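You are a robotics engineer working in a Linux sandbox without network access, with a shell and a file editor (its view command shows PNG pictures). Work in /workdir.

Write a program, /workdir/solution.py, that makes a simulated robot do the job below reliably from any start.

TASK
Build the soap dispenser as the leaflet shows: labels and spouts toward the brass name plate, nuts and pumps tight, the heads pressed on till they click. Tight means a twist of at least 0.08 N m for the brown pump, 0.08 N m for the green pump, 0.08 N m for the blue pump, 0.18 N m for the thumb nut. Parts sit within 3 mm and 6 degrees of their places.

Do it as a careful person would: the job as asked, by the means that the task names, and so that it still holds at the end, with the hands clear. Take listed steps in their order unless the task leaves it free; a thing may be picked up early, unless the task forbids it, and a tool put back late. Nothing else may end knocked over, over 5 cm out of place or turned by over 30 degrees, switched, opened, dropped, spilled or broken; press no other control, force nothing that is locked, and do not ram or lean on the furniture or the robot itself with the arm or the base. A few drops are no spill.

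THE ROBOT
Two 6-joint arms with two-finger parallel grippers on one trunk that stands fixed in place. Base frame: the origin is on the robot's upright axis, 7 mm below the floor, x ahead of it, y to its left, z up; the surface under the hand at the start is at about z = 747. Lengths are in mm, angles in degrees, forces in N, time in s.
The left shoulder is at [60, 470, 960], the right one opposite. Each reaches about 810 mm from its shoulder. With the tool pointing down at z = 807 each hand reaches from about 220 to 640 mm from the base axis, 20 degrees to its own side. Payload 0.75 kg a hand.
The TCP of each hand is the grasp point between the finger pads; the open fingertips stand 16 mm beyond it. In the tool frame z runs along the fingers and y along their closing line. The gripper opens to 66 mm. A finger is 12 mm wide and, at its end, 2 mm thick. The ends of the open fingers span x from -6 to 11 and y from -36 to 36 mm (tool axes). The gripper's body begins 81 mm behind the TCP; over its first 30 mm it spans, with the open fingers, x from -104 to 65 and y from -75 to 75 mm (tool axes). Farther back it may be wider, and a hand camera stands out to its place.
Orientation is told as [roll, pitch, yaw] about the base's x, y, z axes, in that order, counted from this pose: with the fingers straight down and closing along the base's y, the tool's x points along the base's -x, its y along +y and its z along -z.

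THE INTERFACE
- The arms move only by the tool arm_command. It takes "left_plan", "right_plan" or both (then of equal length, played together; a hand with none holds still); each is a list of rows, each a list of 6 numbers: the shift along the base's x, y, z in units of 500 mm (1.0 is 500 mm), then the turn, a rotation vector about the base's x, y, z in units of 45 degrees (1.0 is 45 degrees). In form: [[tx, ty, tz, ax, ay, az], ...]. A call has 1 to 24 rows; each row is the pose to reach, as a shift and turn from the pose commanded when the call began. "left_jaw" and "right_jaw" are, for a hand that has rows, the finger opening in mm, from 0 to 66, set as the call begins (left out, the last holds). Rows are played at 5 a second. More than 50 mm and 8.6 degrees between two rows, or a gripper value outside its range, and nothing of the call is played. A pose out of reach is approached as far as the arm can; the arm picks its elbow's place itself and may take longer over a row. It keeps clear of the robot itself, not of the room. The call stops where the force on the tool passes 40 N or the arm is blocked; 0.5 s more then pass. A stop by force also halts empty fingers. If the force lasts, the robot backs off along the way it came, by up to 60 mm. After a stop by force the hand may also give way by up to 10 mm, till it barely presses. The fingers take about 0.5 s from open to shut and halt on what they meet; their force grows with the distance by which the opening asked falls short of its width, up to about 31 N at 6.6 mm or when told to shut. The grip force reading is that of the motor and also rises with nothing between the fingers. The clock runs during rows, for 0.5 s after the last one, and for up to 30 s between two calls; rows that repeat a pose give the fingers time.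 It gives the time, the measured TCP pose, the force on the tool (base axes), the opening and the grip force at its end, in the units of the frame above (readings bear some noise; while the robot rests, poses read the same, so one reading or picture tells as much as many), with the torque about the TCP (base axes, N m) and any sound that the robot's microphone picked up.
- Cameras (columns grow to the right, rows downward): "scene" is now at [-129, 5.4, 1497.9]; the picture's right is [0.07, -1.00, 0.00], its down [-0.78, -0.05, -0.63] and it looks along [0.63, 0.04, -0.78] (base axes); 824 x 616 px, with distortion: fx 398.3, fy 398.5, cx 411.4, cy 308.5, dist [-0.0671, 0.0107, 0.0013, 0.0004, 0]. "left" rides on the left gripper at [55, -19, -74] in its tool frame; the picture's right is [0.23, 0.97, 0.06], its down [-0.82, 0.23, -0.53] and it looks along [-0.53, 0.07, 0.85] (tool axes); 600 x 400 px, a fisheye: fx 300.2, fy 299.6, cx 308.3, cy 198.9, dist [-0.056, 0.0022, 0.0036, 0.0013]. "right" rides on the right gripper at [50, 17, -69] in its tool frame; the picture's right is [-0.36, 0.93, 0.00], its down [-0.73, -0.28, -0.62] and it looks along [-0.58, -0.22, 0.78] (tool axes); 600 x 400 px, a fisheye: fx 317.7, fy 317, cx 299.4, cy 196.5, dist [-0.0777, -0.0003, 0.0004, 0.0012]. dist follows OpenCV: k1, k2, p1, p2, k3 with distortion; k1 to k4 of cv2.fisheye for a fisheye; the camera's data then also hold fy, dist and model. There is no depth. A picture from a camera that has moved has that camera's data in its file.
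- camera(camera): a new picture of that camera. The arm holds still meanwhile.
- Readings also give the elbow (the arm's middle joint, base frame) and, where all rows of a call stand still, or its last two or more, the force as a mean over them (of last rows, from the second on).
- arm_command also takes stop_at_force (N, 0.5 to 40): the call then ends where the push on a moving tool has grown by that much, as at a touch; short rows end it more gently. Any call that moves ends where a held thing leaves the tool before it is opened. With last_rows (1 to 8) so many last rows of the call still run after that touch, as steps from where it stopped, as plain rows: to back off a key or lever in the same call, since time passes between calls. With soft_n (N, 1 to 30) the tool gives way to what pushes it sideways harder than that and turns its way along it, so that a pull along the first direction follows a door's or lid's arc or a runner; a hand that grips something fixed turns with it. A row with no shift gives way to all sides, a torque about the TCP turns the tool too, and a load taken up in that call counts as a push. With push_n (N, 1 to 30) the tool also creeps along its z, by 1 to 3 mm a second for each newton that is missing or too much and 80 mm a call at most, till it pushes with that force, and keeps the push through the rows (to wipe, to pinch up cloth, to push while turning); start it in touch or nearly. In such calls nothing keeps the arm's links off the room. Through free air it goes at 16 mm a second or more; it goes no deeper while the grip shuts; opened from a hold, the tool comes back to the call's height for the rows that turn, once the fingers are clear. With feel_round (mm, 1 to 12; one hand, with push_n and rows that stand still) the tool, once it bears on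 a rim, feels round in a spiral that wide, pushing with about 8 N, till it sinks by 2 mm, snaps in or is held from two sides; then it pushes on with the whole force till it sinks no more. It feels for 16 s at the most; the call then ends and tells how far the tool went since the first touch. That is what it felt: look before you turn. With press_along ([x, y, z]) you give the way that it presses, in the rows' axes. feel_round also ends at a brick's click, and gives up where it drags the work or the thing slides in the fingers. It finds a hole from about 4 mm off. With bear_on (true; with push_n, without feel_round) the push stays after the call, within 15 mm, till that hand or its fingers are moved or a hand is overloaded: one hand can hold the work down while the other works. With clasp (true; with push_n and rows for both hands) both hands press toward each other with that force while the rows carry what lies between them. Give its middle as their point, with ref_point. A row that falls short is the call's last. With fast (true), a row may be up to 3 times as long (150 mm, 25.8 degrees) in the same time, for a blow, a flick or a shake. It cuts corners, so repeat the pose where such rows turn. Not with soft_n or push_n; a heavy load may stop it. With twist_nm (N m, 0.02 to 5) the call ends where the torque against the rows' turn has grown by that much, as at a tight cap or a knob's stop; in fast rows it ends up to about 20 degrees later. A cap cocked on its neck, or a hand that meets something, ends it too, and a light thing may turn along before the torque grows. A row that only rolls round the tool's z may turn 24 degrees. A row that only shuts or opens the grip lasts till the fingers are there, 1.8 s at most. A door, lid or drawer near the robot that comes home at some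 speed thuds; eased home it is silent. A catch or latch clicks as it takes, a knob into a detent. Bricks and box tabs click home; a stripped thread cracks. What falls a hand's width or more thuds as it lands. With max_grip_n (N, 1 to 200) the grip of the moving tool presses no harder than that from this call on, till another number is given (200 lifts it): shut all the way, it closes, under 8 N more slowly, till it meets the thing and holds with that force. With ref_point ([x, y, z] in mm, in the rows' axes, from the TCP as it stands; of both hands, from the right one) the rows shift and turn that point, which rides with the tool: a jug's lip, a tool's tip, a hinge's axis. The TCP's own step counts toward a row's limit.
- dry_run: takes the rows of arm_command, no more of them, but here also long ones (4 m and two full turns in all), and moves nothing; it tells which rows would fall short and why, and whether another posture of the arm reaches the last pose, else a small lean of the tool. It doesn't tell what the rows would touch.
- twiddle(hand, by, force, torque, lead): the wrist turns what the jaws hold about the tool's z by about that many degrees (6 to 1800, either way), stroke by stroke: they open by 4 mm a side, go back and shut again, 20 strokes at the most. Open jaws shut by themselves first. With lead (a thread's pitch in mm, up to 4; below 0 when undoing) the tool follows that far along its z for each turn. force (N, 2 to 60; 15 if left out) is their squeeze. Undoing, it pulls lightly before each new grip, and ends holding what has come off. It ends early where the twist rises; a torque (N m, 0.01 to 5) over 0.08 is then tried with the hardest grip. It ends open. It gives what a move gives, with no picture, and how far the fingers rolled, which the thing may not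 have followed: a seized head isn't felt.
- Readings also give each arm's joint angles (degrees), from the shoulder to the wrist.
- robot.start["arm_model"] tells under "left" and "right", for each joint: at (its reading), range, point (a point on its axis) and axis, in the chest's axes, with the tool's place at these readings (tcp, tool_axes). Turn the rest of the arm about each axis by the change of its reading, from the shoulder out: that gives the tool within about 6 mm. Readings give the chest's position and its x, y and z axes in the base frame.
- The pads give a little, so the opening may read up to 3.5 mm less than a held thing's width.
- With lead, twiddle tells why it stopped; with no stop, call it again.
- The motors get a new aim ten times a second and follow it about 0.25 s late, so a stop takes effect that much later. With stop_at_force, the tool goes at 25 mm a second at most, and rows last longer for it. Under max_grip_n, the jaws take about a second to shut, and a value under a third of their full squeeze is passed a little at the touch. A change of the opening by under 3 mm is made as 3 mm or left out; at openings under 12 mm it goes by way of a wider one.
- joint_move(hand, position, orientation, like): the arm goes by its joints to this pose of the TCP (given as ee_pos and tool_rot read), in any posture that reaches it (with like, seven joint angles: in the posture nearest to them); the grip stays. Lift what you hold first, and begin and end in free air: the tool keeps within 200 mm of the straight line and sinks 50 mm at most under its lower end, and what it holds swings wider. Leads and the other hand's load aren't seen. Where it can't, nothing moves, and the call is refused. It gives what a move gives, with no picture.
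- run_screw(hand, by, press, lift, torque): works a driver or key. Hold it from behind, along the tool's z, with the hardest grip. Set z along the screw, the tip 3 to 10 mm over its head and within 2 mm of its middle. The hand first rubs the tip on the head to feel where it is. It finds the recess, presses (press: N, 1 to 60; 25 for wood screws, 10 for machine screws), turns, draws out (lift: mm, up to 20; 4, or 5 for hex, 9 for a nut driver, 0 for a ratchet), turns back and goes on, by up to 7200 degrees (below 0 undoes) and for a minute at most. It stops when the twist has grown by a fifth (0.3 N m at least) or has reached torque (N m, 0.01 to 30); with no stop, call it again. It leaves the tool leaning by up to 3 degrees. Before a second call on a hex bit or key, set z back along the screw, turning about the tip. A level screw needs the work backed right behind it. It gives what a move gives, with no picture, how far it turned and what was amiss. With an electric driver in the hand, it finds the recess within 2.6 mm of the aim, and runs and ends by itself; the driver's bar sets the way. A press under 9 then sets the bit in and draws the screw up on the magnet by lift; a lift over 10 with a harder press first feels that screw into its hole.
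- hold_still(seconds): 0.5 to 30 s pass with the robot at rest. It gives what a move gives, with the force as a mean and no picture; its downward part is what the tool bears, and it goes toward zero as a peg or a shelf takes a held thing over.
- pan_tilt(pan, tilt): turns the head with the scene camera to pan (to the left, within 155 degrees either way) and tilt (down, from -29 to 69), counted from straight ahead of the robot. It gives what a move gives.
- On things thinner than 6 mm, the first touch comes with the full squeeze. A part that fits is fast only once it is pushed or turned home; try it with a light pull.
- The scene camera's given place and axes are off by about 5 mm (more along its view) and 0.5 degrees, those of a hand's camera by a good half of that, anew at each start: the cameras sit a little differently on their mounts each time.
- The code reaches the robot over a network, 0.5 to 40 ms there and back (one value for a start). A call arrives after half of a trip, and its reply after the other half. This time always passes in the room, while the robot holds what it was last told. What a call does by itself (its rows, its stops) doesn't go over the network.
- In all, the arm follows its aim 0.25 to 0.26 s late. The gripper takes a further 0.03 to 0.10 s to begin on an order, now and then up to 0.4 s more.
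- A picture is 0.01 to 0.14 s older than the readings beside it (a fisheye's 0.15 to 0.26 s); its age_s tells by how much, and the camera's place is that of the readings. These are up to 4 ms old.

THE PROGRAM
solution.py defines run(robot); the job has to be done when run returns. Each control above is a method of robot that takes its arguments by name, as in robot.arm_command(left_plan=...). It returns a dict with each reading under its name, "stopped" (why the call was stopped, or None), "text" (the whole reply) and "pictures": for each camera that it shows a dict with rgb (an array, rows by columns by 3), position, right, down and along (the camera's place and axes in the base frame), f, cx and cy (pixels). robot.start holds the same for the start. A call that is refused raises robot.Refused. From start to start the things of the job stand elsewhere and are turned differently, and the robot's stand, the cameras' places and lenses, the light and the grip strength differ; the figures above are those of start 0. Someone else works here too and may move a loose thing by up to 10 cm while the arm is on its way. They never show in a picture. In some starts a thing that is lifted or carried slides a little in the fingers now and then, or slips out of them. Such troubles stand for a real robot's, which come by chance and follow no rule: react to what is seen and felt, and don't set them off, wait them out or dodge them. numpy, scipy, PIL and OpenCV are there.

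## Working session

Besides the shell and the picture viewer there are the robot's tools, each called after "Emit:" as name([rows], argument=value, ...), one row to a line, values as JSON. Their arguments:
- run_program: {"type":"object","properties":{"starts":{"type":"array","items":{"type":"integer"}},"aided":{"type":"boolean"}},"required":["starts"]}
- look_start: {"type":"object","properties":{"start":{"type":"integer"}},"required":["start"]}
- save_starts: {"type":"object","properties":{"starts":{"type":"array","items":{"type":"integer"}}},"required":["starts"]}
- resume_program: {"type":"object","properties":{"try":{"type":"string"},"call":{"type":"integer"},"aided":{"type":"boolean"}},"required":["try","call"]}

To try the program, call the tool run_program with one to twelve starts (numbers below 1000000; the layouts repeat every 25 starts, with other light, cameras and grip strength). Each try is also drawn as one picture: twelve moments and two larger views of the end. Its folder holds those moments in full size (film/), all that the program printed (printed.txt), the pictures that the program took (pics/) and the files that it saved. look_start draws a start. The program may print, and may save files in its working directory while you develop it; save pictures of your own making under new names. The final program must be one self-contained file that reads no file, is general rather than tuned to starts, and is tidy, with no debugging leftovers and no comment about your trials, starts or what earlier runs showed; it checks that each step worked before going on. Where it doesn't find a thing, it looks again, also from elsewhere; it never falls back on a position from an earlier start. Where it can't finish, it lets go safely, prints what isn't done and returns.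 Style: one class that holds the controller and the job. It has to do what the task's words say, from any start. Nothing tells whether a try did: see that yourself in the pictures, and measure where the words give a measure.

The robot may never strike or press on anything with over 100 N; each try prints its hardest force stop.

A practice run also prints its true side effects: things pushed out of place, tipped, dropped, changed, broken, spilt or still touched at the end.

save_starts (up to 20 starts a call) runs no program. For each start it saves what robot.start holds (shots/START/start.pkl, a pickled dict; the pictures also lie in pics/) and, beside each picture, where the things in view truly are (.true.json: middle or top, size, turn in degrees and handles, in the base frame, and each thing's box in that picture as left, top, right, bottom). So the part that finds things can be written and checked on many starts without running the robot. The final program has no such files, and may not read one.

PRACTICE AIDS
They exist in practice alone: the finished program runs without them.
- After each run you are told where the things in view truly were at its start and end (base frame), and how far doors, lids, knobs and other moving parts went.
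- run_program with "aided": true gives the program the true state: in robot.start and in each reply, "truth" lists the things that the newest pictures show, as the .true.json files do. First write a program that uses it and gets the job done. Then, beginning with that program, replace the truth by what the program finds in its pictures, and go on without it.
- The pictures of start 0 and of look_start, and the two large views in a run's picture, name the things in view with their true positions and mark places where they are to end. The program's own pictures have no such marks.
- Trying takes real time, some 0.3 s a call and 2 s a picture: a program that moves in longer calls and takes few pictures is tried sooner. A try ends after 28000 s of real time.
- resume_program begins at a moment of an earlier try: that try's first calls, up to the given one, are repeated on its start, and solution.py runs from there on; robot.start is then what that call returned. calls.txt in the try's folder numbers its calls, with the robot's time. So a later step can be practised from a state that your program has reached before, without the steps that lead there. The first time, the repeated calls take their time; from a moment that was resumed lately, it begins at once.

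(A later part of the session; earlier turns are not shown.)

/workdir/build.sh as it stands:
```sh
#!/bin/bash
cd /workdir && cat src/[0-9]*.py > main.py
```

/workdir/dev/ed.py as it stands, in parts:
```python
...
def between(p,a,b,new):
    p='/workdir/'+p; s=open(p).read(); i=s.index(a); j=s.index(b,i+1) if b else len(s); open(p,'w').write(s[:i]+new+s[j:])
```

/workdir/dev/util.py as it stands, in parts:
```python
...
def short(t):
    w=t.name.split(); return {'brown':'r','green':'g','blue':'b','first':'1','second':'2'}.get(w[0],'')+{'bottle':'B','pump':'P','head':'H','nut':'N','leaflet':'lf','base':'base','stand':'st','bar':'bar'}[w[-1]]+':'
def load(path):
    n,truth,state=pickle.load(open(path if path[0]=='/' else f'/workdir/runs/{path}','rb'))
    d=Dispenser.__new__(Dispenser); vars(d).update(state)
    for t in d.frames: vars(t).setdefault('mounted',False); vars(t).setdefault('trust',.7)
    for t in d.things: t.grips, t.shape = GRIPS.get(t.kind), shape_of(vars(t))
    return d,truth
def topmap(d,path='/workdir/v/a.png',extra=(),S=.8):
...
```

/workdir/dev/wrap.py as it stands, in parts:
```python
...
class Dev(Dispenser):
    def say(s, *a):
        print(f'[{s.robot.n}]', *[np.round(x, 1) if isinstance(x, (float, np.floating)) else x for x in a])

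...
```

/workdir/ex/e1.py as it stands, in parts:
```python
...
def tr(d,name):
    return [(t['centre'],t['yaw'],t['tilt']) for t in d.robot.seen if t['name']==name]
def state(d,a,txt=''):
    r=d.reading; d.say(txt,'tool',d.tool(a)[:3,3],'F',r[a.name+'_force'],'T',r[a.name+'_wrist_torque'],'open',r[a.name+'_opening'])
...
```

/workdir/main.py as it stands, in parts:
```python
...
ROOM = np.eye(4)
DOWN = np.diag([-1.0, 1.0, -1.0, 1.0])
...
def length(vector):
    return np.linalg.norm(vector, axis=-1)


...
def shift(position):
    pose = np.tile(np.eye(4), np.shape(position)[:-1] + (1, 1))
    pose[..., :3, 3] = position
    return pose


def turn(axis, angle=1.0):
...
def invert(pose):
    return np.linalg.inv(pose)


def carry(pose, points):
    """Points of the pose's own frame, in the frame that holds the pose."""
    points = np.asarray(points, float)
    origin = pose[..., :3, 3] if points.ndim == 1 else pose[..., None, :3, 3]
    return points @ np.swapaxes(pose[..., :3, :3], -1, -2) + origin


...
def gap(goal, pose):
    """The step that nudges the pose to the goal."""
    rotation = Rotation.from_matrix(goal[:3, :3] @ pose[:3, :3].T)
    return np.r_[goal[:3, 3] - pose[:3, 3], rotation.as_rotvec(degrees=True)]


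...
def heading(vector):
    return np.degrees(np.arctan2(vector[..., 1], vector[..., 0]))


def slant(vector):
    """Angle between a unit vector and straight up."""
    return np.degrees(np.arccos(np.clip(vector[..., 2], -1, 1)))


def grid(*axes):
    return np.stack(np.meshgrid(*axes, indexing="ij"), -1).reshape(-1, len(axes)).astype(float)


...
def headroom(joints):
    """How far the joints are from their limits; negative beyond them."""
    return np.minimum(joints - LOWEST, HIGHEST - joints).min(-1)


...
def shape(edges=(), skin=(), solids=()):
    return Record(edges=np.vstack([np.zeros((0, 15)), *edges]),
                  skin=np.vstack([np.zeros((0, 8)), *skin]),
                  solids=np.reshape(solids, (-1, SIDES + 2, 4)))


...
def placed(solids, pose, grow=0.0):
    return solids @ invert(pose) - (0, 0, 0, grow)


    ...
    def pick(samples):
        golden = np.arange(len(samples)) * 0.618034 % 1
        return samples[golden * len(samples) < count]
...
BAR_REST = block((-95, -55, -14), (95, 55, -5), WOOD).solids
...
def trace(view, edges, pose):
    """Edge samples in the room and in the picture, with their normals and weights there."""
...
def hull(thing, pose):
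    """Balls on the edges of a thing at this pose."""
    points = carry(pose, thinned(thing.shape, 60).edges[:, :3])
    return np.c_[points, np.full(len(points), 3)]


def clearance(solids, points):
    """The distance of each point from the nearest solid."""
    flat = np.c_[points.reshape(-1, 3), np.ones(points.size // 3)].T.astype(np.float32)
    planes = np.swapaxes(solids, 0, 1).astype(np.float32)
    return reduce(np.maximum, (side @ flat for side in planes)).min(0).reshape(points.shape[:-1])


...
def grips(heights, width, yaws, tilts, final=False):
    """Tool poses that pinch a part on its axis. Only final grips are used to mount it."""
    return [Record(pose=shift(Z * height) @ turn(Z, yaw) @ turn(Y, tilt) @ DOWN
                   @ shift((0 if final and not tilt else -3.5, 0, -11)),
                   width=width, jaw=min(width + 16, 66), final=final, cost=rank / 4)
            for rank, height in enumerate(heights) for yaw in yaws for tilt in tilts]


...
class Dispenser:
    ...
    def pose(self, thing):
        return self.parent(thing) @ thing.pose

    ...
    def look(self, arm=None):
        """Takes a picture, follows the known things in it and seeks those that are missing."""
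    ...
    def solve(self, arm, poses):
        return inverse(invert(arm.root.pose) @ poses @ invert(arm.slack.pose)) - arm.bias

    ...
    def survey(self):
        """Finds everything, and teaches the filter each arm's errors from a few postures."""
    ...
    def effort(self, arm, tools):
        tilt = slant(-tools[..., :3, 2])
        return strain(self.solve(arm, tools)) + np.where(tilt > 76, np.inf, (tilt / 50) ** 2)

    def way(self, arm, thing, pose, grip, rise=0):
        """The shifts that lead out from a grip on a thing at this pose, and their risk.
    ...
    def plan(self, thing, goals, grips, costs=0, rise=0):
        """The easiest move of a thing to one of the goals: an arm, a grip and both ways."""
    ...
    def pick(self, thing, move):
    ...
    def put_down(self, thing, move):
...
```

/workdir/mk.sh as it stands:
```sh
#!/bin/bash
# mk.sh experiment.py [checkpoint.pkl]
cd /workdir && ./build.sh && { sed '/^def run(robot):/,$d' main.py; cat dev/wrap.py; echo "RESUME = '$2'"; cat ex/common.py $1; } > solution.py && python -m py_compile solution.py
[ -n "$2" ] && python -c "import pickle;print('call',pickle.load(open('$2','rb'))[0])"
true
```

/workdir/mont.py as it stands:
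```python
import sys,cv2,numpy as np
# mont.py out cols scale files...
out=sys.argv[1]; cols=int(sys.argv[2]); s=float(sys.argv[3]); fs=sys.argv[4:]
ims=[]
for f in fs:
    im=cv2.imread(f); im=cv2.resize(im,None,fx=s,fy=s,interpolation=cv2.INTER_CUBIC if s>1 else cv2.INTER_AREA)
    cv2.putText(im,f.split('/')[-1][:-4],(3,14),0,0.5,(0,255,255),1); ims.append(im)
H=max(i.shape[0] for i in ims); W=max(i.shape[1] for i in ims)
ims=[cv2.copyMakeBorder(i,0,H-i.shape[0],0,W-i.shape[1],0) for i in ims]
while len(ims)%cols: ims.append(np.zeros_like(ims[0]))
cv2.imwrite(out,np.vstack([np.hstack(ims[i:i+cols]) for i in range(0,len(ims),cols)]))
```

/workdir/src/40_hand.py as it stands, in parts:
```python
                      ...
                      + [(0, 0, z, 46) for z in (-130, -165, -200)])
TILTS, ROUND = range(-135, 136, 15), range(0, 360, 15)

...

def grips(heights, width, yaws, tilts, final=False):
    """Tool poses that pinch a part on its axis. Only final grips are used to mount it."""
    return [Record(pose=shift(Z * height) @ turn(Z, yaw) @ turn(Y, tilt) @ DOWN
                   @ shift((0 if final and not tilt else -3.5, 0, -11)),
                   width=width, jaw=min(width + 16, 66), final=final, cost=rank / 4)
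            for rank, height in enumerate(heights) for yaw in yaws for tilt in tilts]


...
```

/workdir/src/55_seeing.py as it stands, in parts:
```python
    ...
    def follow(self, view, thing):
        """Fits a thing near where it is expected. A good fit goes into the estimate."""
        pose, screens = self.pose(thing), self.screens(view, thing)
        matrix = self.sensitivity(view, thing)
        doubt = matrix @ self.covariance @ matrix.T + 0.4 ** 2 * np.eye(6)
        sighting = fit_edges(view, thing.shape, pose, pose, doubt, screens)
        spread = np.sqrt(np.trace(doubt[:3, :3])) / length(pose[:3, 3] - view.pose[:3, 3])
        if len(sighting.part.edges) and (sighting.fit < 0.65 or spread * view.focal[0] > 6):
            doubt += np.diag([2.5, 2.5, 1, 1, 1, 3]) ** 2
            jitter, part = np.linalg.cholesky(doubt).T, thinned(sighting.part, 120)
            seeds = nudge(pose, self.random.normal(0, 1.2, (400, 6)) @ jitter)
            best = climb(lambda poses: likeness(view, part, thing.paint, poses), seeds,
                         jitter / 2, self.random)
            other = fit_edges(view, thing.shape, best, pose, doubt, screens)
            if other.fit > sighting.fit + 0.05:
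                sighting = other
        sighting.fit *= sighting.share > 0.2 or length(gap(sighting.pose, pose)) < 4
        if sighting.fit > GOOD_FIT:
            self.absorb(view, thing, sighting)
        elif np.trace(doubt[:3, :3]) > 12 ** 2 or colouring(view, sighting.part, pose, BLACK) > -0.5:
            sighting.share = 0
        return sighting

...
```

```bash
cd /workdir && grep -h "?" runs/031_*/dev.txt | cut -c1-150 | head -30; grep -n "bP:?" runs/031_start12/dev.txt runs/031_start24/dev.txt | cut -c1-100
```

```text
[62] left lf:69 base:61 st:53 bar:68 rB:71 gB:63 bB:66 rP:49 gP:66 bP:?15
[46] left lf:?30 rP:11
[49] left lf:?10 bar:80
[8] left lf:71 base:72 st:61 bar:90 rB:58 gB:48 bB:47 rP:60 gP:?29 bP:44 rH:71 gH:66 bH:51 1N:6 2N:88
[11] left lf:74 base:75 st:41 bar:72 rB:89 gB:86 rP:81 gP:?0 rH:63 1N:79
[41] left lf:52 base:60 rB:56 gB:70 bB:65 rP:43 bP:?9
runs/031_start12/dev.txt:79:[62] left lf:69 base:61 st:53 bar:68 rB:71 gB:63 bB:66 rP:49 gP:66 bP:?1
runs/031_start24/dev.txt:44:[41] left lf:52 base:60 rB:56 gB:70 bB:65 rP:43 bP:?9
```

```bash
cd /workdir && python mont.py v/a.png 2 0.8 runs/031_start12/o/0062.jpg runs/031_start24/o/0041.jpg
```

```text
(no output)
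```

View /workdir/v/a.png

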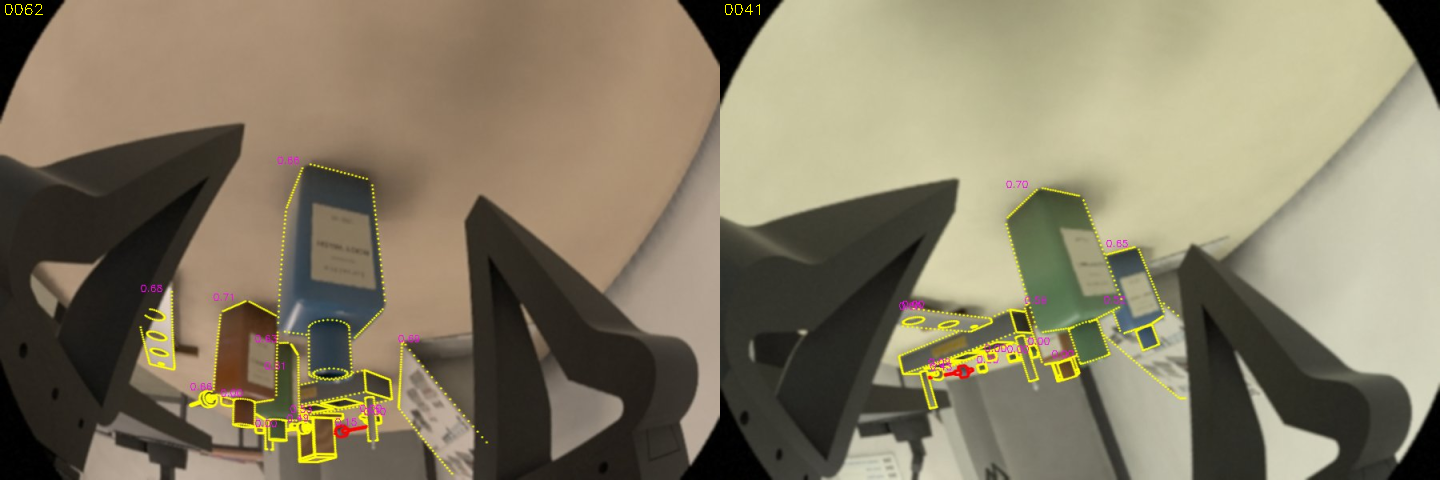

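```bash
cd /workdir && ./e <<'E'
sub('src/55_seeing.py','''        spread = np.sqrt(np.trace(doubt[:3, :3])) / length(pose[:3, 3] - view.pose[:3, 3])
        if len(sighting.part.edges) and (sighting.fit < 0.65 or spread * view.focal[0] > 6):''','''        scale = view.focal[0] / length(pose[:3, 3] - view.pose[:3, 3])
        blur = np.sqrt(np.trace(doubt[:3, :3]))
        if len(sighting.part.edges) and (sighting.fit < 0.65 or blur * scale > 6):''')
sub('src/55_seeing.py','elif np.trace(doubt[:3, :3]) > 12 ** 2 or colouring','elif blur > 11 or scale < 0.5 or colouring')
E
./build.sh; cat >> dev/util.py <<'E'
def surveyed(i):
    d,truth=load(sorted(glob.glob(f'/workdir/runs/*_start{i}/survey.pkl'))[-1])
    for t in d.things: t.trust=.7
    for a in d.arms: vars(a).setdefault('stiction',np.ones(6))
    return d
E
cat > dev/t21.py <<'E'
from util import *
ims=[]
for i in range(25):
    d=surveyed(i); b=d.base
    fixed=np.concatenate([d.fixtures,placed(BAR_REST,d.bar.pose)]+[placed(t.shape.solids,t.pose) for t in (d.stand,d.leaflet,d.bar)])
    S=grid(range(-260,261,10),range(-260,261,10),[0]); P=shift(S)@b.pose
    axes=np.array([shift((x,0,z))@DOWN for x,z in[(-116,135),(116,135),(-62,170),(0,170),(62,170)]])
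    hr=[]
    for a in d.arms:
        q=d.solve(a,P[:,None]@axes); q[...,5]=0; q2=d.solve(a,shift(Z*40)@P[:,None]@axes); q2[...,5]=0; hr.append(np.minimum(headroom(q),headroom(q2)))
    ok=np.max(hr,0).min(-1)>12
    out=hull(b,ROOM)[:,:3]; res=[]
    for s in S[ok]:
        pts=carry(shift(np.linspace(0*s,s,8))@b.pose,out); c=clearance(fixed,pts).min(-1)
        if c.min()<min(10,c[0]-1) or c[-1]<15: continue
        sweep=np.concatenate([placed(b.shape.solids[:1],shift(x)@b.pose) for x in np.linspace(0*s,s,8)])
        n=[short(t) for t in d.things if t.grips and t is not d.bar and clearance(sweep,hull(t,t.pose)[:,:3]).min()<min(15,clearance(sweep[:1],hull(t,t.pose)[:,:3]).min()-1)]
        res.append((length(s)+60*len(n),s[:2],n))
    res.sort(key=lambda r:r[0]); print(i,b.pose[:2,3].round(),round(heading(b.pose[:3,0])),'min',length(S[ok]).min().round(),res[0][1:] if res else None)
    topmap(d,'/tmp/m.png',carry(shift([*res[0][1],0])@b.pose,b.shape.edges[:,:3]) if res else (),S=.33); im=cv2.imread('/tmp/m.png')[20:260,20:470]; cv2.putText(im,str(i),(5,20),0,.7,(0,0,255),2); ims.append(im)
ims=ims[1:]
cv2.imwrite('/workdir/v/a.png',np.vstack([np.hstack(ims[k:k+4]) for k in range(0,24,4)]))
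E
python dev/t21.py
```

```text
0 [350. 106.] -4 min 0.0 (array([0., 0.]), [])
1 [466.  66.] -70 min 98.0 (array([-90., -40.]), ['1N:'])
2 [390.  53.] 172 min 57.0 (array([-40.,  40.]), [])
3 [524. 155.] -46 min 106.0 (array([-80.,  70.]), ['bB:'])
4 [363.  69.] 6 min 10.0 (array([-10.,   0.]), [])
5 [439.   5.] -100 min 50.0 (array([-40.,  30.]), [])
6 [459.  58.] -96 min 72.0 (array([-20., 100.]), ['rB:'])
7 [ 545. -101.] 120 min 78.0 (array([-50., -60.]), ['gP:'])
8 [488. -55.] 64 min 126.0 (array([-120.,   40.]), ['rH:'])
9 [458. 173.] 160 min 50.0 (array([-110.,  -50.]), ['rP:', '2N:'])
10 [436.  -4.] -114 min 50.0 (array([-40.,  30.]), [])
11 [ 425. -186.] -96 min 0.0 (array([0., 0.]), [])
12 [526.  12.] -139 min 106.0 (array([-80.,  70.]), ['gB:', 'bH:'])
13 [457.  58.] 10 min 89.0 (array([-90.,  30.]), [])
14 [502. 147.] -95 min 50.0 (array([-40.,  30.]), [])
15 [523.  -7.] 40 min 120.0 (array([-150.,   20.]), [])
16 [447.  82.] -172 min 63.0 (array([-60.,  20.]), [])
17 [382. -65.] -95 min 14.0 (array([  0., -20.]), [])
18 [426.   3.] -101 min 42.0 (array([ -30., -150.]), [])
19 [449.   1.] -13 min 106.0 (array([-90., -60.]), [])
20 [417.  97.] -60 min 64.0 (array([-30.,  60.]), [])
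21 [481.  12.] -89 min 100.0 (array([-100.,   10.]), [])
22 [535.  45.] -166 min 144.0 (array([-170.,   20.]), [])
23 [539.  33.] -95 min 140.0 (array([ 10., 240.]), ['rB:', 'bB:'])
24 [401. -23.] -154 min 57.0 (array([-60., -90.]), ['rP:', 'rH:'])
```

View /workdir/v/a.png

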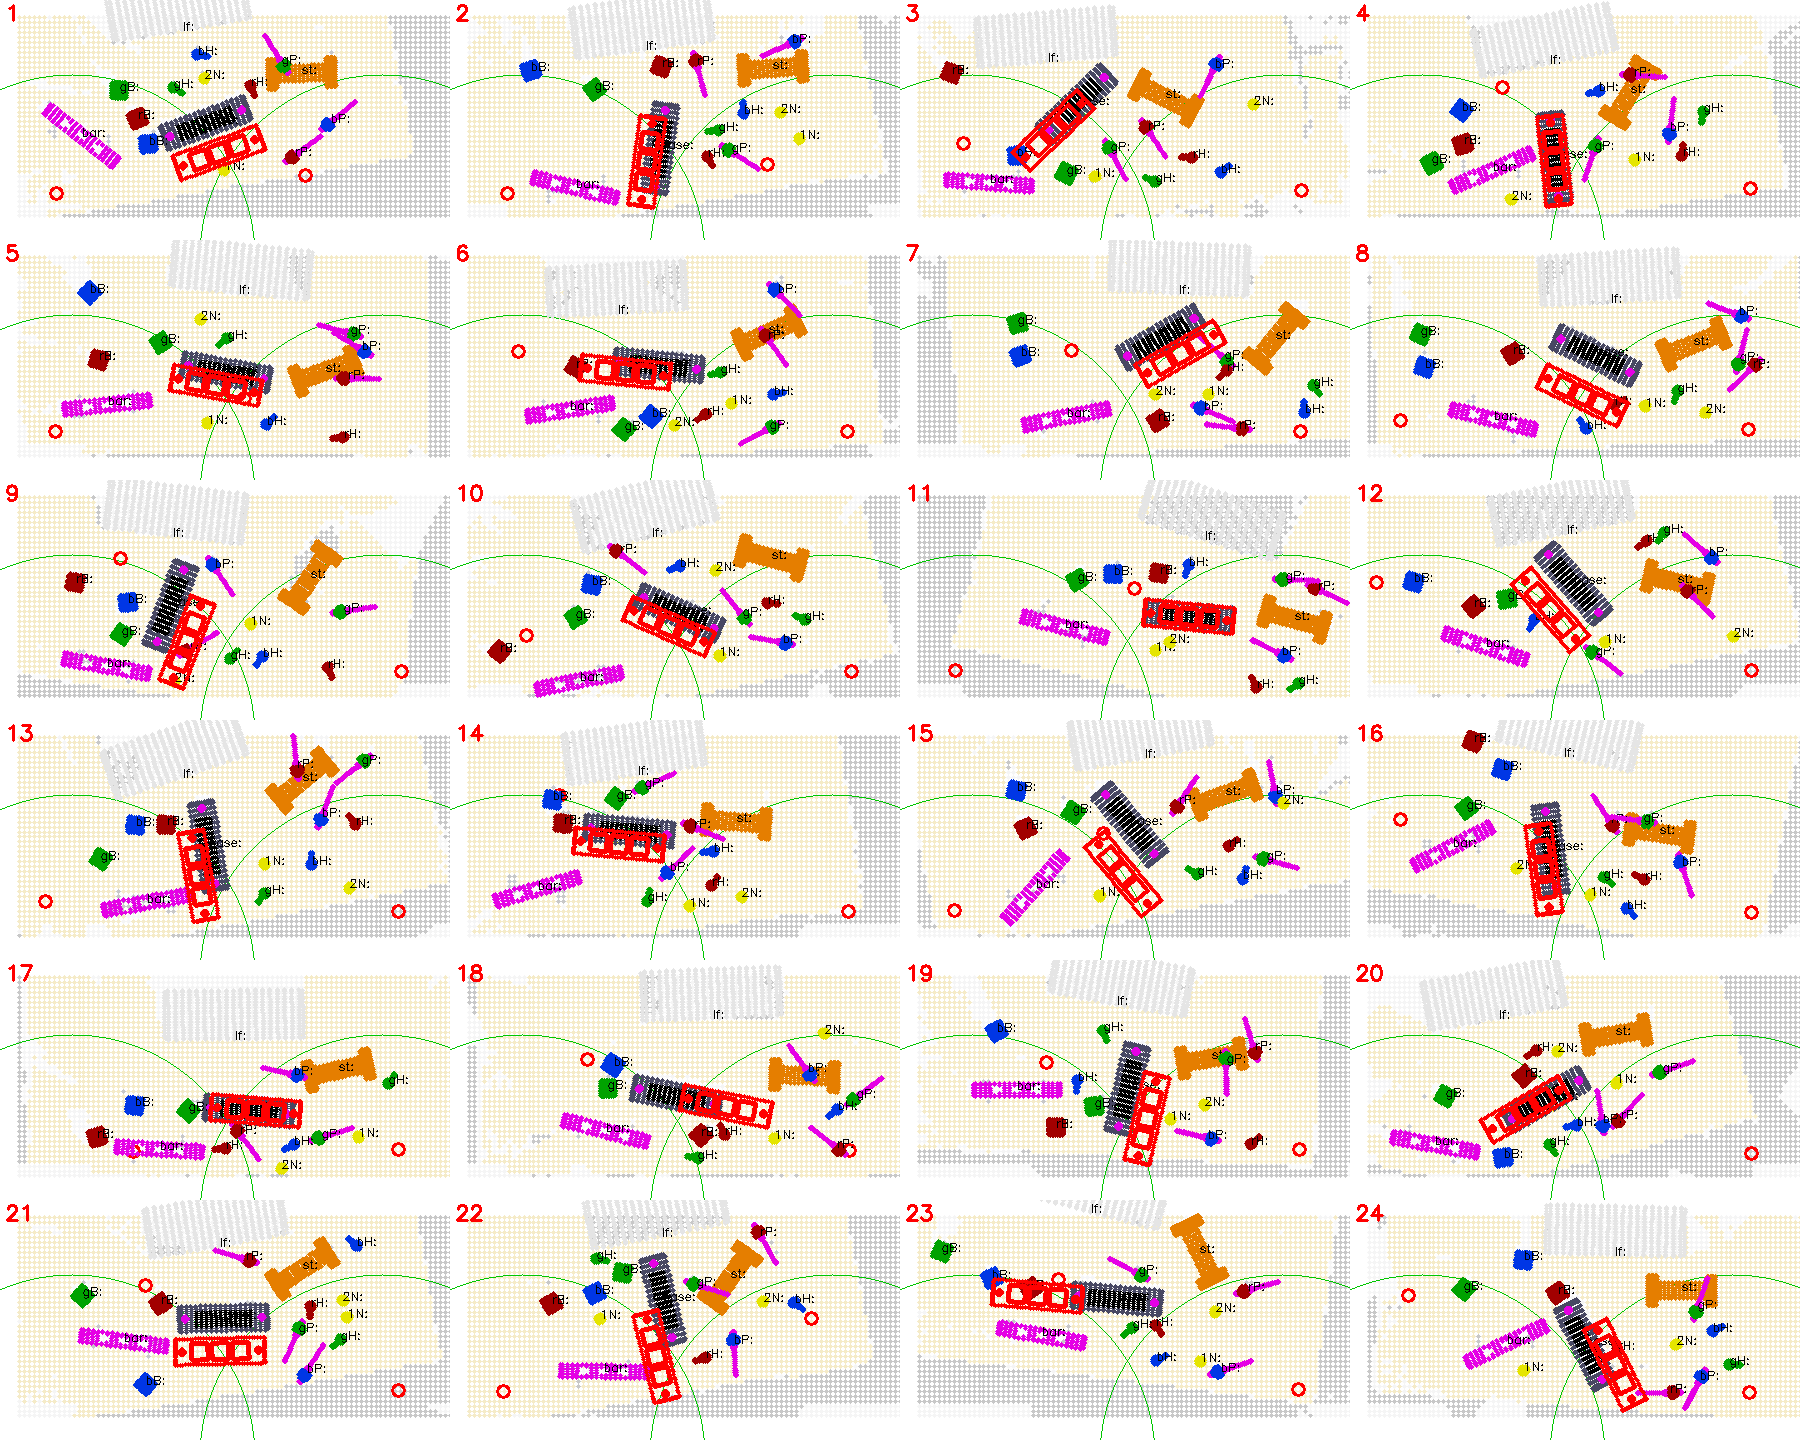

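```bash
cd /workdir && cat > dev/t22.py <<'E'
from util import *
for i in range(25):
    d=surveyed(i); parts=[t for t in d.things if t.grips and t is not d.base]; out=[]
    for t in parts:
        for u in parts: u.found=u is t
        best=None; poses=np.array([g.pose for g in t.grips])
        for a in d.arms:
            e=d.effort(a,t.pose@poses)+[g.cost for g in t.grips]
            for k in np.argsort(e):
                if not np.isfinite(e[k]) or (best and e[k]>best[0]): break
                w=d.way(a,t,t.pose,t.grips[k])
                if w and (not best or e[k]+w.risk<best[0]): best=(round(e[k]+w.risk,1),round(w.risk,1),round(slant(-(t.pose@poses[k])[:3,2])),t.grips[k].width)
        if not best or best[0]>2.5: out.append((short(t),t.pose[:2,3].round().tolist(),best and tuple(map(float,best))))
    print(i,out)
E
time python dev/t22.py
```

```text
0 [('bP:', [422.0, 20.0], None), ('2N:', [601.0, -97.0], None)]
1 [('gP:', [648.0, -165.0], None), ('rH:', [580.0, -70.0], None), ('bH:', [674.0, 91.0], None)]
2 [('rP:', [645.0, -58.0], None), ('bP:', [709.0, -346.0], None)]
3 []
4 [('rP:', [612.0, -170.0], None), ('bH:', [564.0, -65.0], None)]
5 [('rP:', [420.0, -362.0], None), ('bP:', [507.0, -406.0], (2.9, 1.4, 45.0, 32.0))]
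6 [('rP:', [541.0, -274.0], None), ('bP:', [681.0, -302.0], None)]
7 []
8 []
9 [('bP:', [574.0, 39.0], None)]
10 [('bar:', [231.0, 298.0], None), ('rP:', [618.0, 177.0], None), ('bH:', [579.0, -7.0], (2.6, 0.5, 45.0, 24.0))]
11 []
12 [('rP:', [495.0, -342.0], None), ('rH:', [655.0, -209.0], None)]
13 [('rP:', [696.0, -210.0], None), ('gP:', [709.0, -406.0], None)]
14 [('rP:', [514.0, -49.0], None)]
15 []
16 [('rP:', [529.0, -101.0], None), ('gP:', [532.0, -201.0], None)]
17 [('rP:', [313.0, -36.0], None)]
18 [('bP:', [501.0, -395.0], None)]
19 [('rP:', [569.0, -384.0], None), ('gP:', [530.0, -299.0], None), ('gH:', [626.0, 74.0], (3.2, 1.0, 45.0, 24.0))]
20 []
21 [('rP:', [659.0, -56.0], None)]
22 [('rP:', [733.0, -250.0], None), ('gP:', [582.0, -59.0], None)]
23 [('gP:', [616.0, -32.0], None)]
24 [('rP:', [255.0, -279.0], None)]
real	0m22.879s
user	0m22.946s
sys	0m0.116s
```

```bash
cd /workdir && ./e <<'E'
sub('src/40_hand.py','TILTS, ROUND = range(-135, 136, 15), range(0, 360, 15)','TILTS, ROUND = np.arange(-153, 154, 9), np.arange(0, 360, 10)\nSTEEP = TILTS[abs(TILTS) < 60]')
between('src/40_hand.py','def grips(',None,'''def grips(heights, width, yaws, tilts, cost=0, final=False):
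    """Tool poses that pinch a part on its axis. Only final grips are used to mount it."""
    rank, yaw, tilt = grid(range(len(heights)), yaws, tilts).T
    poses = (shift(np.outer(np.take(heights, rank.astype(int)), Z)) @ turn(Z, yaw) @ turn(Y, tilt)
             @ DOWN @ shift(np.outer((tilt != 0) | (not final), -3.5 * X) - 11 * Z))
    return [Record(pose=pose, width=width, jaw=min(width + 14, 66), final=final, cost=cost + k / 4)
            for pose, k in zip(poses, rank)]


def across(limit, middle=0):
    """The yaws within a limit of the middle one, or of its opposite."""
    return ROUND[abs((ROUND - middle + 90) % 180 - 90) <= limit]


GRIPS = dict(
    bottle=grips([77], 46, across(0), (-12, 0, 12), final=True)
    + grips([77], 46, ROUND[::9], TILTS) + grips([110], 21, ROUND, STEEP),
    bar=grips([2.5, 6], 40, across(0), (-15, 0, 15), final=True)
    + grips([6], 40, across(0), STEEP),
    nut=grips([8], 26, ROUND, [0], final=True) + grips([8, 11], 26, ROUND, TILTS),
    pump=grips([9], 32, across(20), (-70, -60, -50, -40, 40, 50, 60, 70), final=True)
    + grips([9], 32, across(20), TILTS) + grips([32], 8, across(60), TILTS, 1)
    + grips([-30, -60, -88], 4, across(60), TILTS, 1),
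    head=grips([9], 25, across(0, 90), [0], final=True)
    + grips([10, 13], 25, across(50, 90), TILTS))
''')
E
./build.sh; cat > dev/t22.py <<'E'
from util import *
print({k:len(v) for k,v in GRIPS.items()})
for i in range(25):
    d=surveyed(i); parts=[t for t in d.things if t.grips and t is not d.base]; out=[]
    for t in parts:
      for gone in ([],[d.base],[d.stand],[d.base,d.stand]):
        for u in parts: u.found=u is t
        for u in (d.base,d.stand): u.found=not any(u is g for g in gone)
        best=None; poses=np.array([g.pose for g in t.grips])
        for a in d.arms:
            e=d.effort(a,t.pose@poses)+[g.cost for g in t.grips]
            for k in np.argsort(e):
                if not np.isfinite(e[k]) or (best and e[k]>best[0]): break
                w=d.way(a,t,t.pose,t.grips[k])
                if w and (not best or e[k]+w.risk<best[0]): best=(round(e[k]+w.risk,1),round(w.risk,1),round(slant(-(t.pose@poses[k])[:3,2])),t.grips[k].width)
        if best: break
      if not best or gone or best[0]>3: out.append((short(t),[short(g) for g in gone],t.pose[:2,3].round().tolist(),best and tuple(map(float,best))))
    print(i,out)
E
time python dev/t22.py
```

```text
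{'bottle': 614, 'bar': 38, 'nut': 2556, 'pump': 4070, 'head': 1542}
0 [('2N:', ['st:'], [601.0, -97.0], (1.1, 0.3, 27.0, 26.0))]
1 [('gP:', [], [648.0, -165.0], (6.8, 3.2, 57.0, 8.0)), ('rH:', ['base:'], [580.0, -70.0], (1.4, 0.3, 36.0, 25.0)), ('bH:', [], [674.0, 91.0], (4.2, 0.9, 54.0, 25.0))]
2 [('bP:', ['st:'], [709.0, -346.0], (1.9, 0.6, 27.0, 32.0))]
3 []
4 [('bH:', ['st:'], [564.0, -65.0], (1.0, 0.4, 27.0, 25.0))]
5 []
6 [('bP:', [], [681.0, -302.0], (4.7, 2.4, 27.0, 8.0))]
7 []
8 []
9 []
10 [('bar:', ['base:', 'st:'], [231.0, 298.0], None)]
11 []
12 [('rH:', ['st:'], [655.0, -209.0], (2.1, 0.5, 36.0, 25.0))]
13 [('rP:', ['st:'], [696.0, -210.0], (1.4, 0.3, 36.0, 32.0))]
14 []
15 []
16 [('gP:', ['st:'], [532.0, -201.0], (0.4, 0.3, 0.0, 32.0))]
17 []
18 [('bP:', [], [501.0, -395.0], (5.4, 1.4, 55.0, 8.0))]
19 [('gH:', [], [626.0, 74.0], (3.2, 1.0, 45.0, 25.0))]
20 []
21 [('rP:', ['st:'], [659.0, -56.0], (4.1, 1.3, 41.0, 8.0))]
22 [('gP:', [], [582.0, -59.0], (4.7, 1.2, 55.0, 4.0))]
23 [('gP:', ['base:'], [616.0, -32.0], (2.0, 0.4, 37.0, 32.0))]
24 []
real	1m8.096s
user	1m8.127s
sys	0m0.148s
```

```bash
cd /workdir && ./e <<'E'
between('src/40_hand.py','def grips(',None,'''def grips(width, yaws, tilts, z, x=(0,), y=(0,), cost=0, final=False):
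    """Tool poses that pinch a thing at these places. Only final grips are used to mount it."""
    table = grid(x, y, z, yaws, tilts)
    poses = (shift(table[:, :3]) @ turn(Z, table[:, 3]) @ turn(Y, table[:, 4]) @ DOWN
             @ shift((-3.5 * any(tilts), 0, -11)))
    return [Record(pose=pose, width=width, jaw=min(width + 14, 66), final=final,
                   cost=cost + (row[2] != z[0]) / 4) for pose, row in zip(poses, table)]


def across(limit, middle=0):
    """The yaws within a limit of the middle one, or of its opposite."""
    return ROUND[abs((ROUND - middle + 90) % 180 - 90) <= limit]


GRIPS = dict(
    stand=grips(48, across(0), STEEP, [104])
    + grips(11, across(0, 90), STEEP, [55], (-89, 89), (-15, 15), 1),
    base=grips(12, across(0, 90), STEEP, [28], (-31, 31), (-6, 6))
    + grips(14, across(0), STEEP, [28], (-6, 6), (-32, 32)),
    bottle=grips(46, across(0), (-12, 0, 12), [77], final=True)
    + grips(46, ROUND[::9], TILTS, [77]) + grips(21, ROUND, STEEP, [110]),
    bar=grips(40, across(0), (-15, 0, 15), [2.5, 6], final=True)
    + grips(40, across(0), STEEP, [6], (0, -30, 30)),
    nut=grips(26, ROUND, [0], [8], final=True) + grips(26, ROUND, TILTS, [8, 11]),
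    pump=grips(32, across(20), (-70, -60, -50, -40, 40, 50, 60, 70), [9], final=True)
    + grips(32, across(20), TILTS, [9]) + grips(8, across(60), TILTS, [32], cost=1)
    + grips(4, across(60), TILTS, [-30, -60, -88], cost=1),
    head=grips(25, across(0, 90), [0], [9], final=True)
    + grips(25, across(50, 90), TILTS, [10, 13]))
''')
E
cat > ex/e13.py <<'E'
def experiment(d):
    t=d.stand; home=t.pose
    for G in (t.grips[26:],t.grips[:26]):
        m=d.plan(t,(shift((0,-25,0))@home if G[0].width<20 else home)[None],G); a=m.arm; d.say(m.cost,m.grip.width,m.grip.pose[:3,3],slant(-m.grip.pose[:3,2]))
        d.pick(t,m); state(d,a); d.look(a); d.say(tr(d,'pump stand'),gap(t.pose,invert(m.grip.pose)))
        d.put_down(t,m); d.say(tr(d,'pump stand'))
    t=d.pumps[1]
    for w,z in ((4,-88),(8,32)):
        G=[g for g in t.grips if g.width==w and abs(carry(g.pose,[3.5,0,11])[2]-z)<1]
        m=d.plan(t,(shift((-25,0,0))@t.pose)[None],G); a=m.arm; d.say(m.cost,m.grip.width,m.grip.pose[:3,3],slant(-m.grip.pose[:3,2]))
        d.pick(t,m); state(d,a); d.look(a); d.say(tr(d,'green pump'),gap(t.pose,invert(m.grip.pose)))
        d.put_down(t,m); d.say(tr(d,'green pump'))
E
./mk.sh ex/e13.py /workdir/runs/031_start0/survey.pkl
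```

```text
call 42
```

Emit:
resume_program(try="031_start0", call=42, aided=true)

```text
start 0: the program ran to its end; ended at 94 s after 0 calls; force stops 0; side effects: none; picture: runs/032_start0/film.png
truly, at the start (base frame, mm): dispenser base middle [348.0, 108.0, 808.0], turned -5.0 degrees; brown bottle middle [417.0, 459.0, 808.0], turned 147.0 degrees; green bottle middle [421.0, 290.0, 808.0], turned -147.0 degrees; blue bottle middle [572.0, 447.0, 808.0], turned -36.0 degrees; lock bar middle [282.0, 335.0, 764.0], turned 100.0 degrees; brown pump middle [465.0, -198.0, 763.0], turned -68.0 degrees; brown pump head middle [305.0, -47.0, 757.0], turned -154.0 degrees; green pump middle [419.0, -451.0, 763.0], turned -59.0 degrees; green pump head middle [502.0, -112.0, 757.0], turned 89.0 degrees; blue pump middle [446.0, 5.0, 763.0], turned -32.0 degrees; blue pump head middle [374.0, -153.0, 757.0], turned -75.0 degrees; thumb nut middle [256.0, -210.0, 755.0], turned -4.0 degrees; thumb nut middle [597.0, -96.0, 755.0], turned -38.0 degrees; pump stand middle [560.0, -246.0, 802.0], turned -70.0 degrees; bar rest middle [284.0, 331.0, 754.0], turned -79.0 degrees; leaflet middle [654.0, 155.0, 879.0], turned -82.0 degrees
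truly, at the end (base frame, mm): dispenser base middle [348.0, 108.0, 808.0], turned -5.0 degrees; brown bottle middle [417.0, 459.0, 808.0], turned 147.0 degrees; green bottle middle [421.0, 290.0, 808.0], turned -147.0 degrees; blue bottle middle [572.0, 447.0, 808.0], turned -36.0 degrees; lock bar middle [282.0, 335.0, 764.0], turned 100.0 degrees; brown pump middle [465.0, -198.0, 763.0], turned -68.0 degrees; brown pump head middle [305.0, -47.0, 757.0], turned -154.0 degrees; green pump middle [419.0, -451.0, 763.0], turned -59.0 degrees; green pump head middle [502.0, -112.0, 757.0], turned 89.0 degrees; blue pump middle [446.0, 5.0, 763.0], turned -32.0 degrees; blue pump head middle [374.0, -153.0, 757.0], turned -75.0 degrees; thumb nut middle [256.0, -210.0, 755.0], turned -4.0 degrees; thumb nut middle [597.0, -96.0, 755.0], turned -38.0 degrees; bar rest middle [284.0, 331.0, 754.0], turned -79.0 degrees; green tea carton middle [301.0, 974.0, 781.0], turned -82.0 degrees
```

```bash
cd /workdir && cat runs/032_start0/dev.txt | sed 's/\.0\b//g'
```

```text
Traceback (most recent call last):
  File "solution.py", line 1538, in run
    experiment(d)
    ~~~~~~~~~~^^^
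  File "solution.py", line 1599, in experiment
    m=d.plan(t,(shift((0,-25,0))@home if G[0].width<20 else home)[None],G); a=m.arm; d.say(m.cost,m.grip.width,m.grip.pose[:3,3],slant(-m.grip.pose[:3,2]))
                                                                              ^^^^^
AttributeError: 'NoneType' object has no attribute 'arm'
[42] checkpoint crash
calls 42 real 0 sim 93.7 cpu 1
```

```bash
cd /workdir && cat > dev/t23.py <<'E'
from util import *
sets=dict(beam=grips(48,across(0),STEEP,[104]),beam2=grips(48,across(0),STEEP,[104],(-60,60)),leg=grips(11,across(0,90),STEEP,[40,30,50],(-89,89),(-17,17)),flat=[Record(pose=shift((0,y,106))@turn(Z,90*np.sign(y)+90)@turn(X,a)@turn(Z,s)@DOWN@shift((-3.5,0,-11)),width=8,jaw=26,cost=0) for y in(-14,14) for a in (75,) for s in (0,180)])
for i in range(25):
    d=surveyed(i); t=d.stand; out=[]
    for k,G in sets.items():
        m=d.plan(t,t.pose[None],G); out.append((k,m and round(float(m.cost)/2,1)))
    print(i,t.pose[:2,3].round(),out)
E
python dev/t23.py
```

```text
0 [ 565. -247.] [('beam', 0.6), ('beam2', 0.6), ('leg', 4.4), ('flat', None)]
1 [ 618. -224.] [('beam', 1.3), ('beam2', 0.9), ('leg', 2.7), ('flat', 4.8)]
2 [ 633. -289.] [('beam', 1.7), ('beam2', 2.1), ('leg', 2.8), ('flat', 6.5)]
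3 [ 543. -115.] [('beam', 1.4), ('beam2', 1.2), ('leg', 2.1), ('flat', 4.3)]
4 [ 558. -159.] [('beam', 1.1), ('beam2', 1.0), ('leg', 2.4), ('flat', None)]
5 [ 442. -298.] [('beam', 0.7), ('beam2', 0.7), ('leg', None), ('flat', None)]
6 [ 558. -277.] [('beam', 0.8), ('beam2', 0.8), ('leg', None), ('flat', None)]
7 [ 541. -449.] [('beam', 0.5), ('beam2', 0.5), ('leg', 2.1), ('flat', 4.1)]
8 [ 524. -352.] [('beam', 0.6), ('beam2', 0.5), ('leg', 3.5), ('flat', None)]
9 [ 543. -251.] [('beam', 0.5), ('beam2', 0.5), ('leg', 2.2), ('flat', 4.6)]
10 [ 603. -284.] [('beam', 0.7), ('beam2', 0.6), ('leg', 2.2), ('flat', 4.5)]
11 [ 417. -506.] [('beam', 0.5), ('beam2', 0.4), ('leg', 1.7), ('flat', None)]
12 [ 529. -304.] [('beam', 0.8), ('beam2', 0.8), ('leg', 3.2), ('flat', 6.6)]
13 [ 656. -226.] [('beam', None), ('beam2', None), ('leg', 2.3), ('flat', 7.6)]
14 [ 531. -177.] [('beam', 1.3), ('beam2', 1.3), ('leg', 2.3), ('flat', None)]
15 [ 613. -296.] [('beam', None), ('beam2', 1.5), ('leg', 4.5), ('flat', None)]
16 [ 496. -248.] [('beam', 1.5), ('beam2', 1.5), ('leg', None), ('flat', None)]
17 [ 506. -337.] [('beam', 1.0), ('beam2', 1.7), ('leg', 5.1), ('flat', None)]
18 [ 489. -385.] [('beam', 0.5), ('beam2', 0.5), ('leg', 3.2), ('flat', None)]
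19 [ 542. -254.] [('beam', 0.6), ('beam2', 0.6), ('leg', 2.9), ('flat', 5.5)]
20 [ 614. -116.] [('beam', None), ('beam2', None), ('leg', 4.1), ('flat', None)]
21 [ 631. -227.] [('beam', None), ('beam2', None), ('leg', 2.8), ('flat', 5.7)]
22 [ 604. -159.] [('beam', 1.7), ('beam2', 1.3), ('leg', 2.2), ('flat', 4.7)]
23 [ 682. -219.] [('beam', 1.2), ('beam2', 0.7), ('leg', None), ('flat', None)]
24 [ 564. -316.] [('beam', 0.7), ('beam2', 0.7), ('leg', 3.3), ('flat', None)]
```

```bash
cd /workdir && sed -i 's/STEEP, \[55\], (-89, 89), (-15, 15), 1)/STEEP, [50, 40], (-89, 89), (-17, 17), 1)/' src/40_hand.py && sed -i 's/(shift((0,-25,0))@home if G\[0\].width<20 else home)\[None\]/home[None]/' ex/e13.py && ./mk.sh ex/e13.py /workdir/runs/031_start0/survey.pkl && cd dev && python -c "
from util import *
d=surveyed(0); t=d.stand; print(d.plan(t,t.pose[None],t.grips[26:]).cost)"
```

```text
call 42
9.7138624823087
```

Emit:
resume_program(try="031_start0", call=42, aided=true)

```text
start 0: the program ran to its end; ended at 179 s after 62 calls; force stops 0; side effects: none; picture: runs/033_start0/film.png
truly, at the start (base frame, mm): dispenser base middle [348.0, 108.0, 808.0], turned -5.0 degrees; brown bottle middle [417.0, 459.0, 808.0], turned 147.0 degrees; green bottle middle [421.0, 290.0, 808.0], turned -147.0 degrees; blue bottle middle [572.0, 447.0, 808.0], turned -36.0 degrees; lock bar middle [282.0, 335.0, 764.0], turned 100.0 degrees; brown pump middle [465.0, -198.0, 763.0], turned -68.0 degrees; brown pump head middle [305.0, -47.0, 757.0], turned -154.0 degrees; green pump middle [419.0, -451.0, 763.0], turned -59.0 degrees; green pump head middle [502.0, -112.0, 757.0], turned 89.0 degrees; blue pump middle [446.0, 5.0, 763.0], turned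 -32.0 degrees; blue pump head middle [374.0, -153.0, 757.0], turned -75.0 degrees; thumb nut middle [256.0, -210.0, 755.0], turned -4.0 degrees; thumb nut middle [597.0, -96.0, 755.0], turned -38.0 degrees; pump stand middle [560.0, -246.0, 802.0], turned -70.0 degrees; bar rest middle [284.0, 331.0, 754.0], turned -79.0 degrees; leaflet middle [654.0, 155.0, 879.0], turned -82.0 degrees
truly, at the end (base frame, mm): dispenser base middle [348.0, 108.0, 808.0], turned -5.0 degrees; brown bottle middle [417.0, 459.0, 808.0], turned 147.0 degrees; green bottle middle [421.0, 290.0, 808.0], turned -147.0 degrees; blue bottle middle [572.0, 447.0, 808.0], turned -36.0 degrees; lock bar middle [282.0, 335.0, 764.0], turned 100.0 degrees; brown pump middle [465.0, -198.0, 763.0], turned -68.0 degrees; brown pump head middle [305.0, -47.0, 757.0], turned -154.0 degrees; green pump middle [431.0, -459.0, 763.0], turned 34.0 degrees; green pump head middle [502.0, -112.0, 757.0], turned 89.0 degrees; blue pump middle [446.0, 5.0, 763.0], turned -32.0 degrees; blue pump head middle [374.0, -153.0, 757.0], turned -75.0 degrees; thumb nut middle [256.0, -210.0, 755.0], turned -4.0 degrees; thumb nut middle [597.0, -96.0, 755.0], turned -38.0 degrees; pump stand middle [561.0, -244.0, 802.0], turned -70.0 degrees; bar rest middle [284.0, 331.0, 754.0], turned -79.0 degrees
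```

```bash
cd /workdir && cat runs/033_start0/dev.txt | sed 's/\.0\b//g'
```

```text
[42] 9.7 11 [-89.   -27.25  55.3 ] 45
[48] right lf:89 base:79 st:63 bar:85 gB:81 rP:60 bP:78 gH:65 bH:29 2N:81
[53] right lf:89 base:62 st:69 rP:51 bP:81 gH:75
[59] gripped pump stand 11.6 [ 0.43 -0.86  0.11  0.04  0.06  0.31]
[61]  t 123.6 F [7.4, 5.8, -9.6] T [0.29, 0.27, 0.23] open 11.6
[62] right lf:90 base:81 st:72 bar:81 gB:88 bP:77
[62] [([506, -265, 857], -71, 1)] [-0.59 -0.8   0.81  0.49 -0.11  0.77]
[64] right lf:91 base:81 st:71 gB:89 bP:74
[70] right lf:89 base:79 st:64 bar:81 gB:86 rP:60 bP:78 gH:71 bH:33 2N:82
[70] [([561, -246, 802], -70, 0)]
[70] 1.2 48 [ -1.74   0.   115.41] 9
[73] right lf:87 base:73 st:81 bar:71 rB:73 gB:75 bB:64 rP:80 bP:77 bH:19 2N:85
[78] right lf:84 base:75 st:80 bar:69 rB:77 gB:71 bB:63 rP:87 bP:54 2N:84
[84] gripped pump stand 47.6 [-0.53 -0.64  0.1  -0.07 -0.2   0.12]
[86]  t 154.5 F [1.1, 0.6, -8.1] T [0.07, -0.22, -0.03] open 47.6
[87] right lf:90 base:79 st:82 bar:67 rB:73 gB:74 bB:68 rP:77 bP:80
[87] [([559, -248, 871], -70, 0)] [-0.5  -0.13  0.41  0.07 -0.22  0.09]
[89] right lf:90 base:66 st:80 bar:67 rB:71 gB:72 bB:64 rP:79 bP:71
[94] right lf:89 base:75 st:80 bar:72 rB:71 gB:76 bB:66 rP:78 bP:75 bH:65 1N:89 2N:86
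[94] [([561, -244, 802], -70, 0)]
[94] 2.2 4 [-10.83  -1.91 -91.5 ] 90
[97] right gP:82
[100] right gP:76
[102] gripped green pump 3.7 [-0.22  0.32 -0.1  -0.18 -0.2   0.25]
[104] arm_command stopped: stopped in row 5 (right hand): the held thing left the tool; the commanded pose is now the measured one
Traceback (most recent call last):
  File "solution.py", line 1538, in run
    experiment(d)
    ~~~~~~~~~~^^^
  File "solution.py", line 1606, in experiment
    d.pick(t,m); state(d,a); d.look(a); d.say(tr(d,'green pump'),gap(t.pose,invert(m.grip.pose)))
    ~~~~~~^^^^^
  File "solution.py", line 1438, in pick
    self.glide(arm, shift(offset) @ start, 12)
    ~~~~~~~~~~^^^^^^^^^^^^^^^^^^^^^^^^^^^^^^^^
  File "solution.py", line 1165, in glide
    self.swing(arm, self.line(arm, goal, pace))
    ~~~~~~~~~~^^^^^^^^^^^^^^^^^^^^^^^^^^^^^^^^^
  File "solution.py", line 1139, in swing
    raise RuntimeError(f"the {arm.name} arm was stopped: {self.reading['stopped']}")
RuntimeError: the right arm was stopped: stopped in row 5 (right hand): the held thing left the tool; the commanded pose is now the measured one
[104] checkpoint crash
calls 104 real 58 sim 179 cpu 8
```

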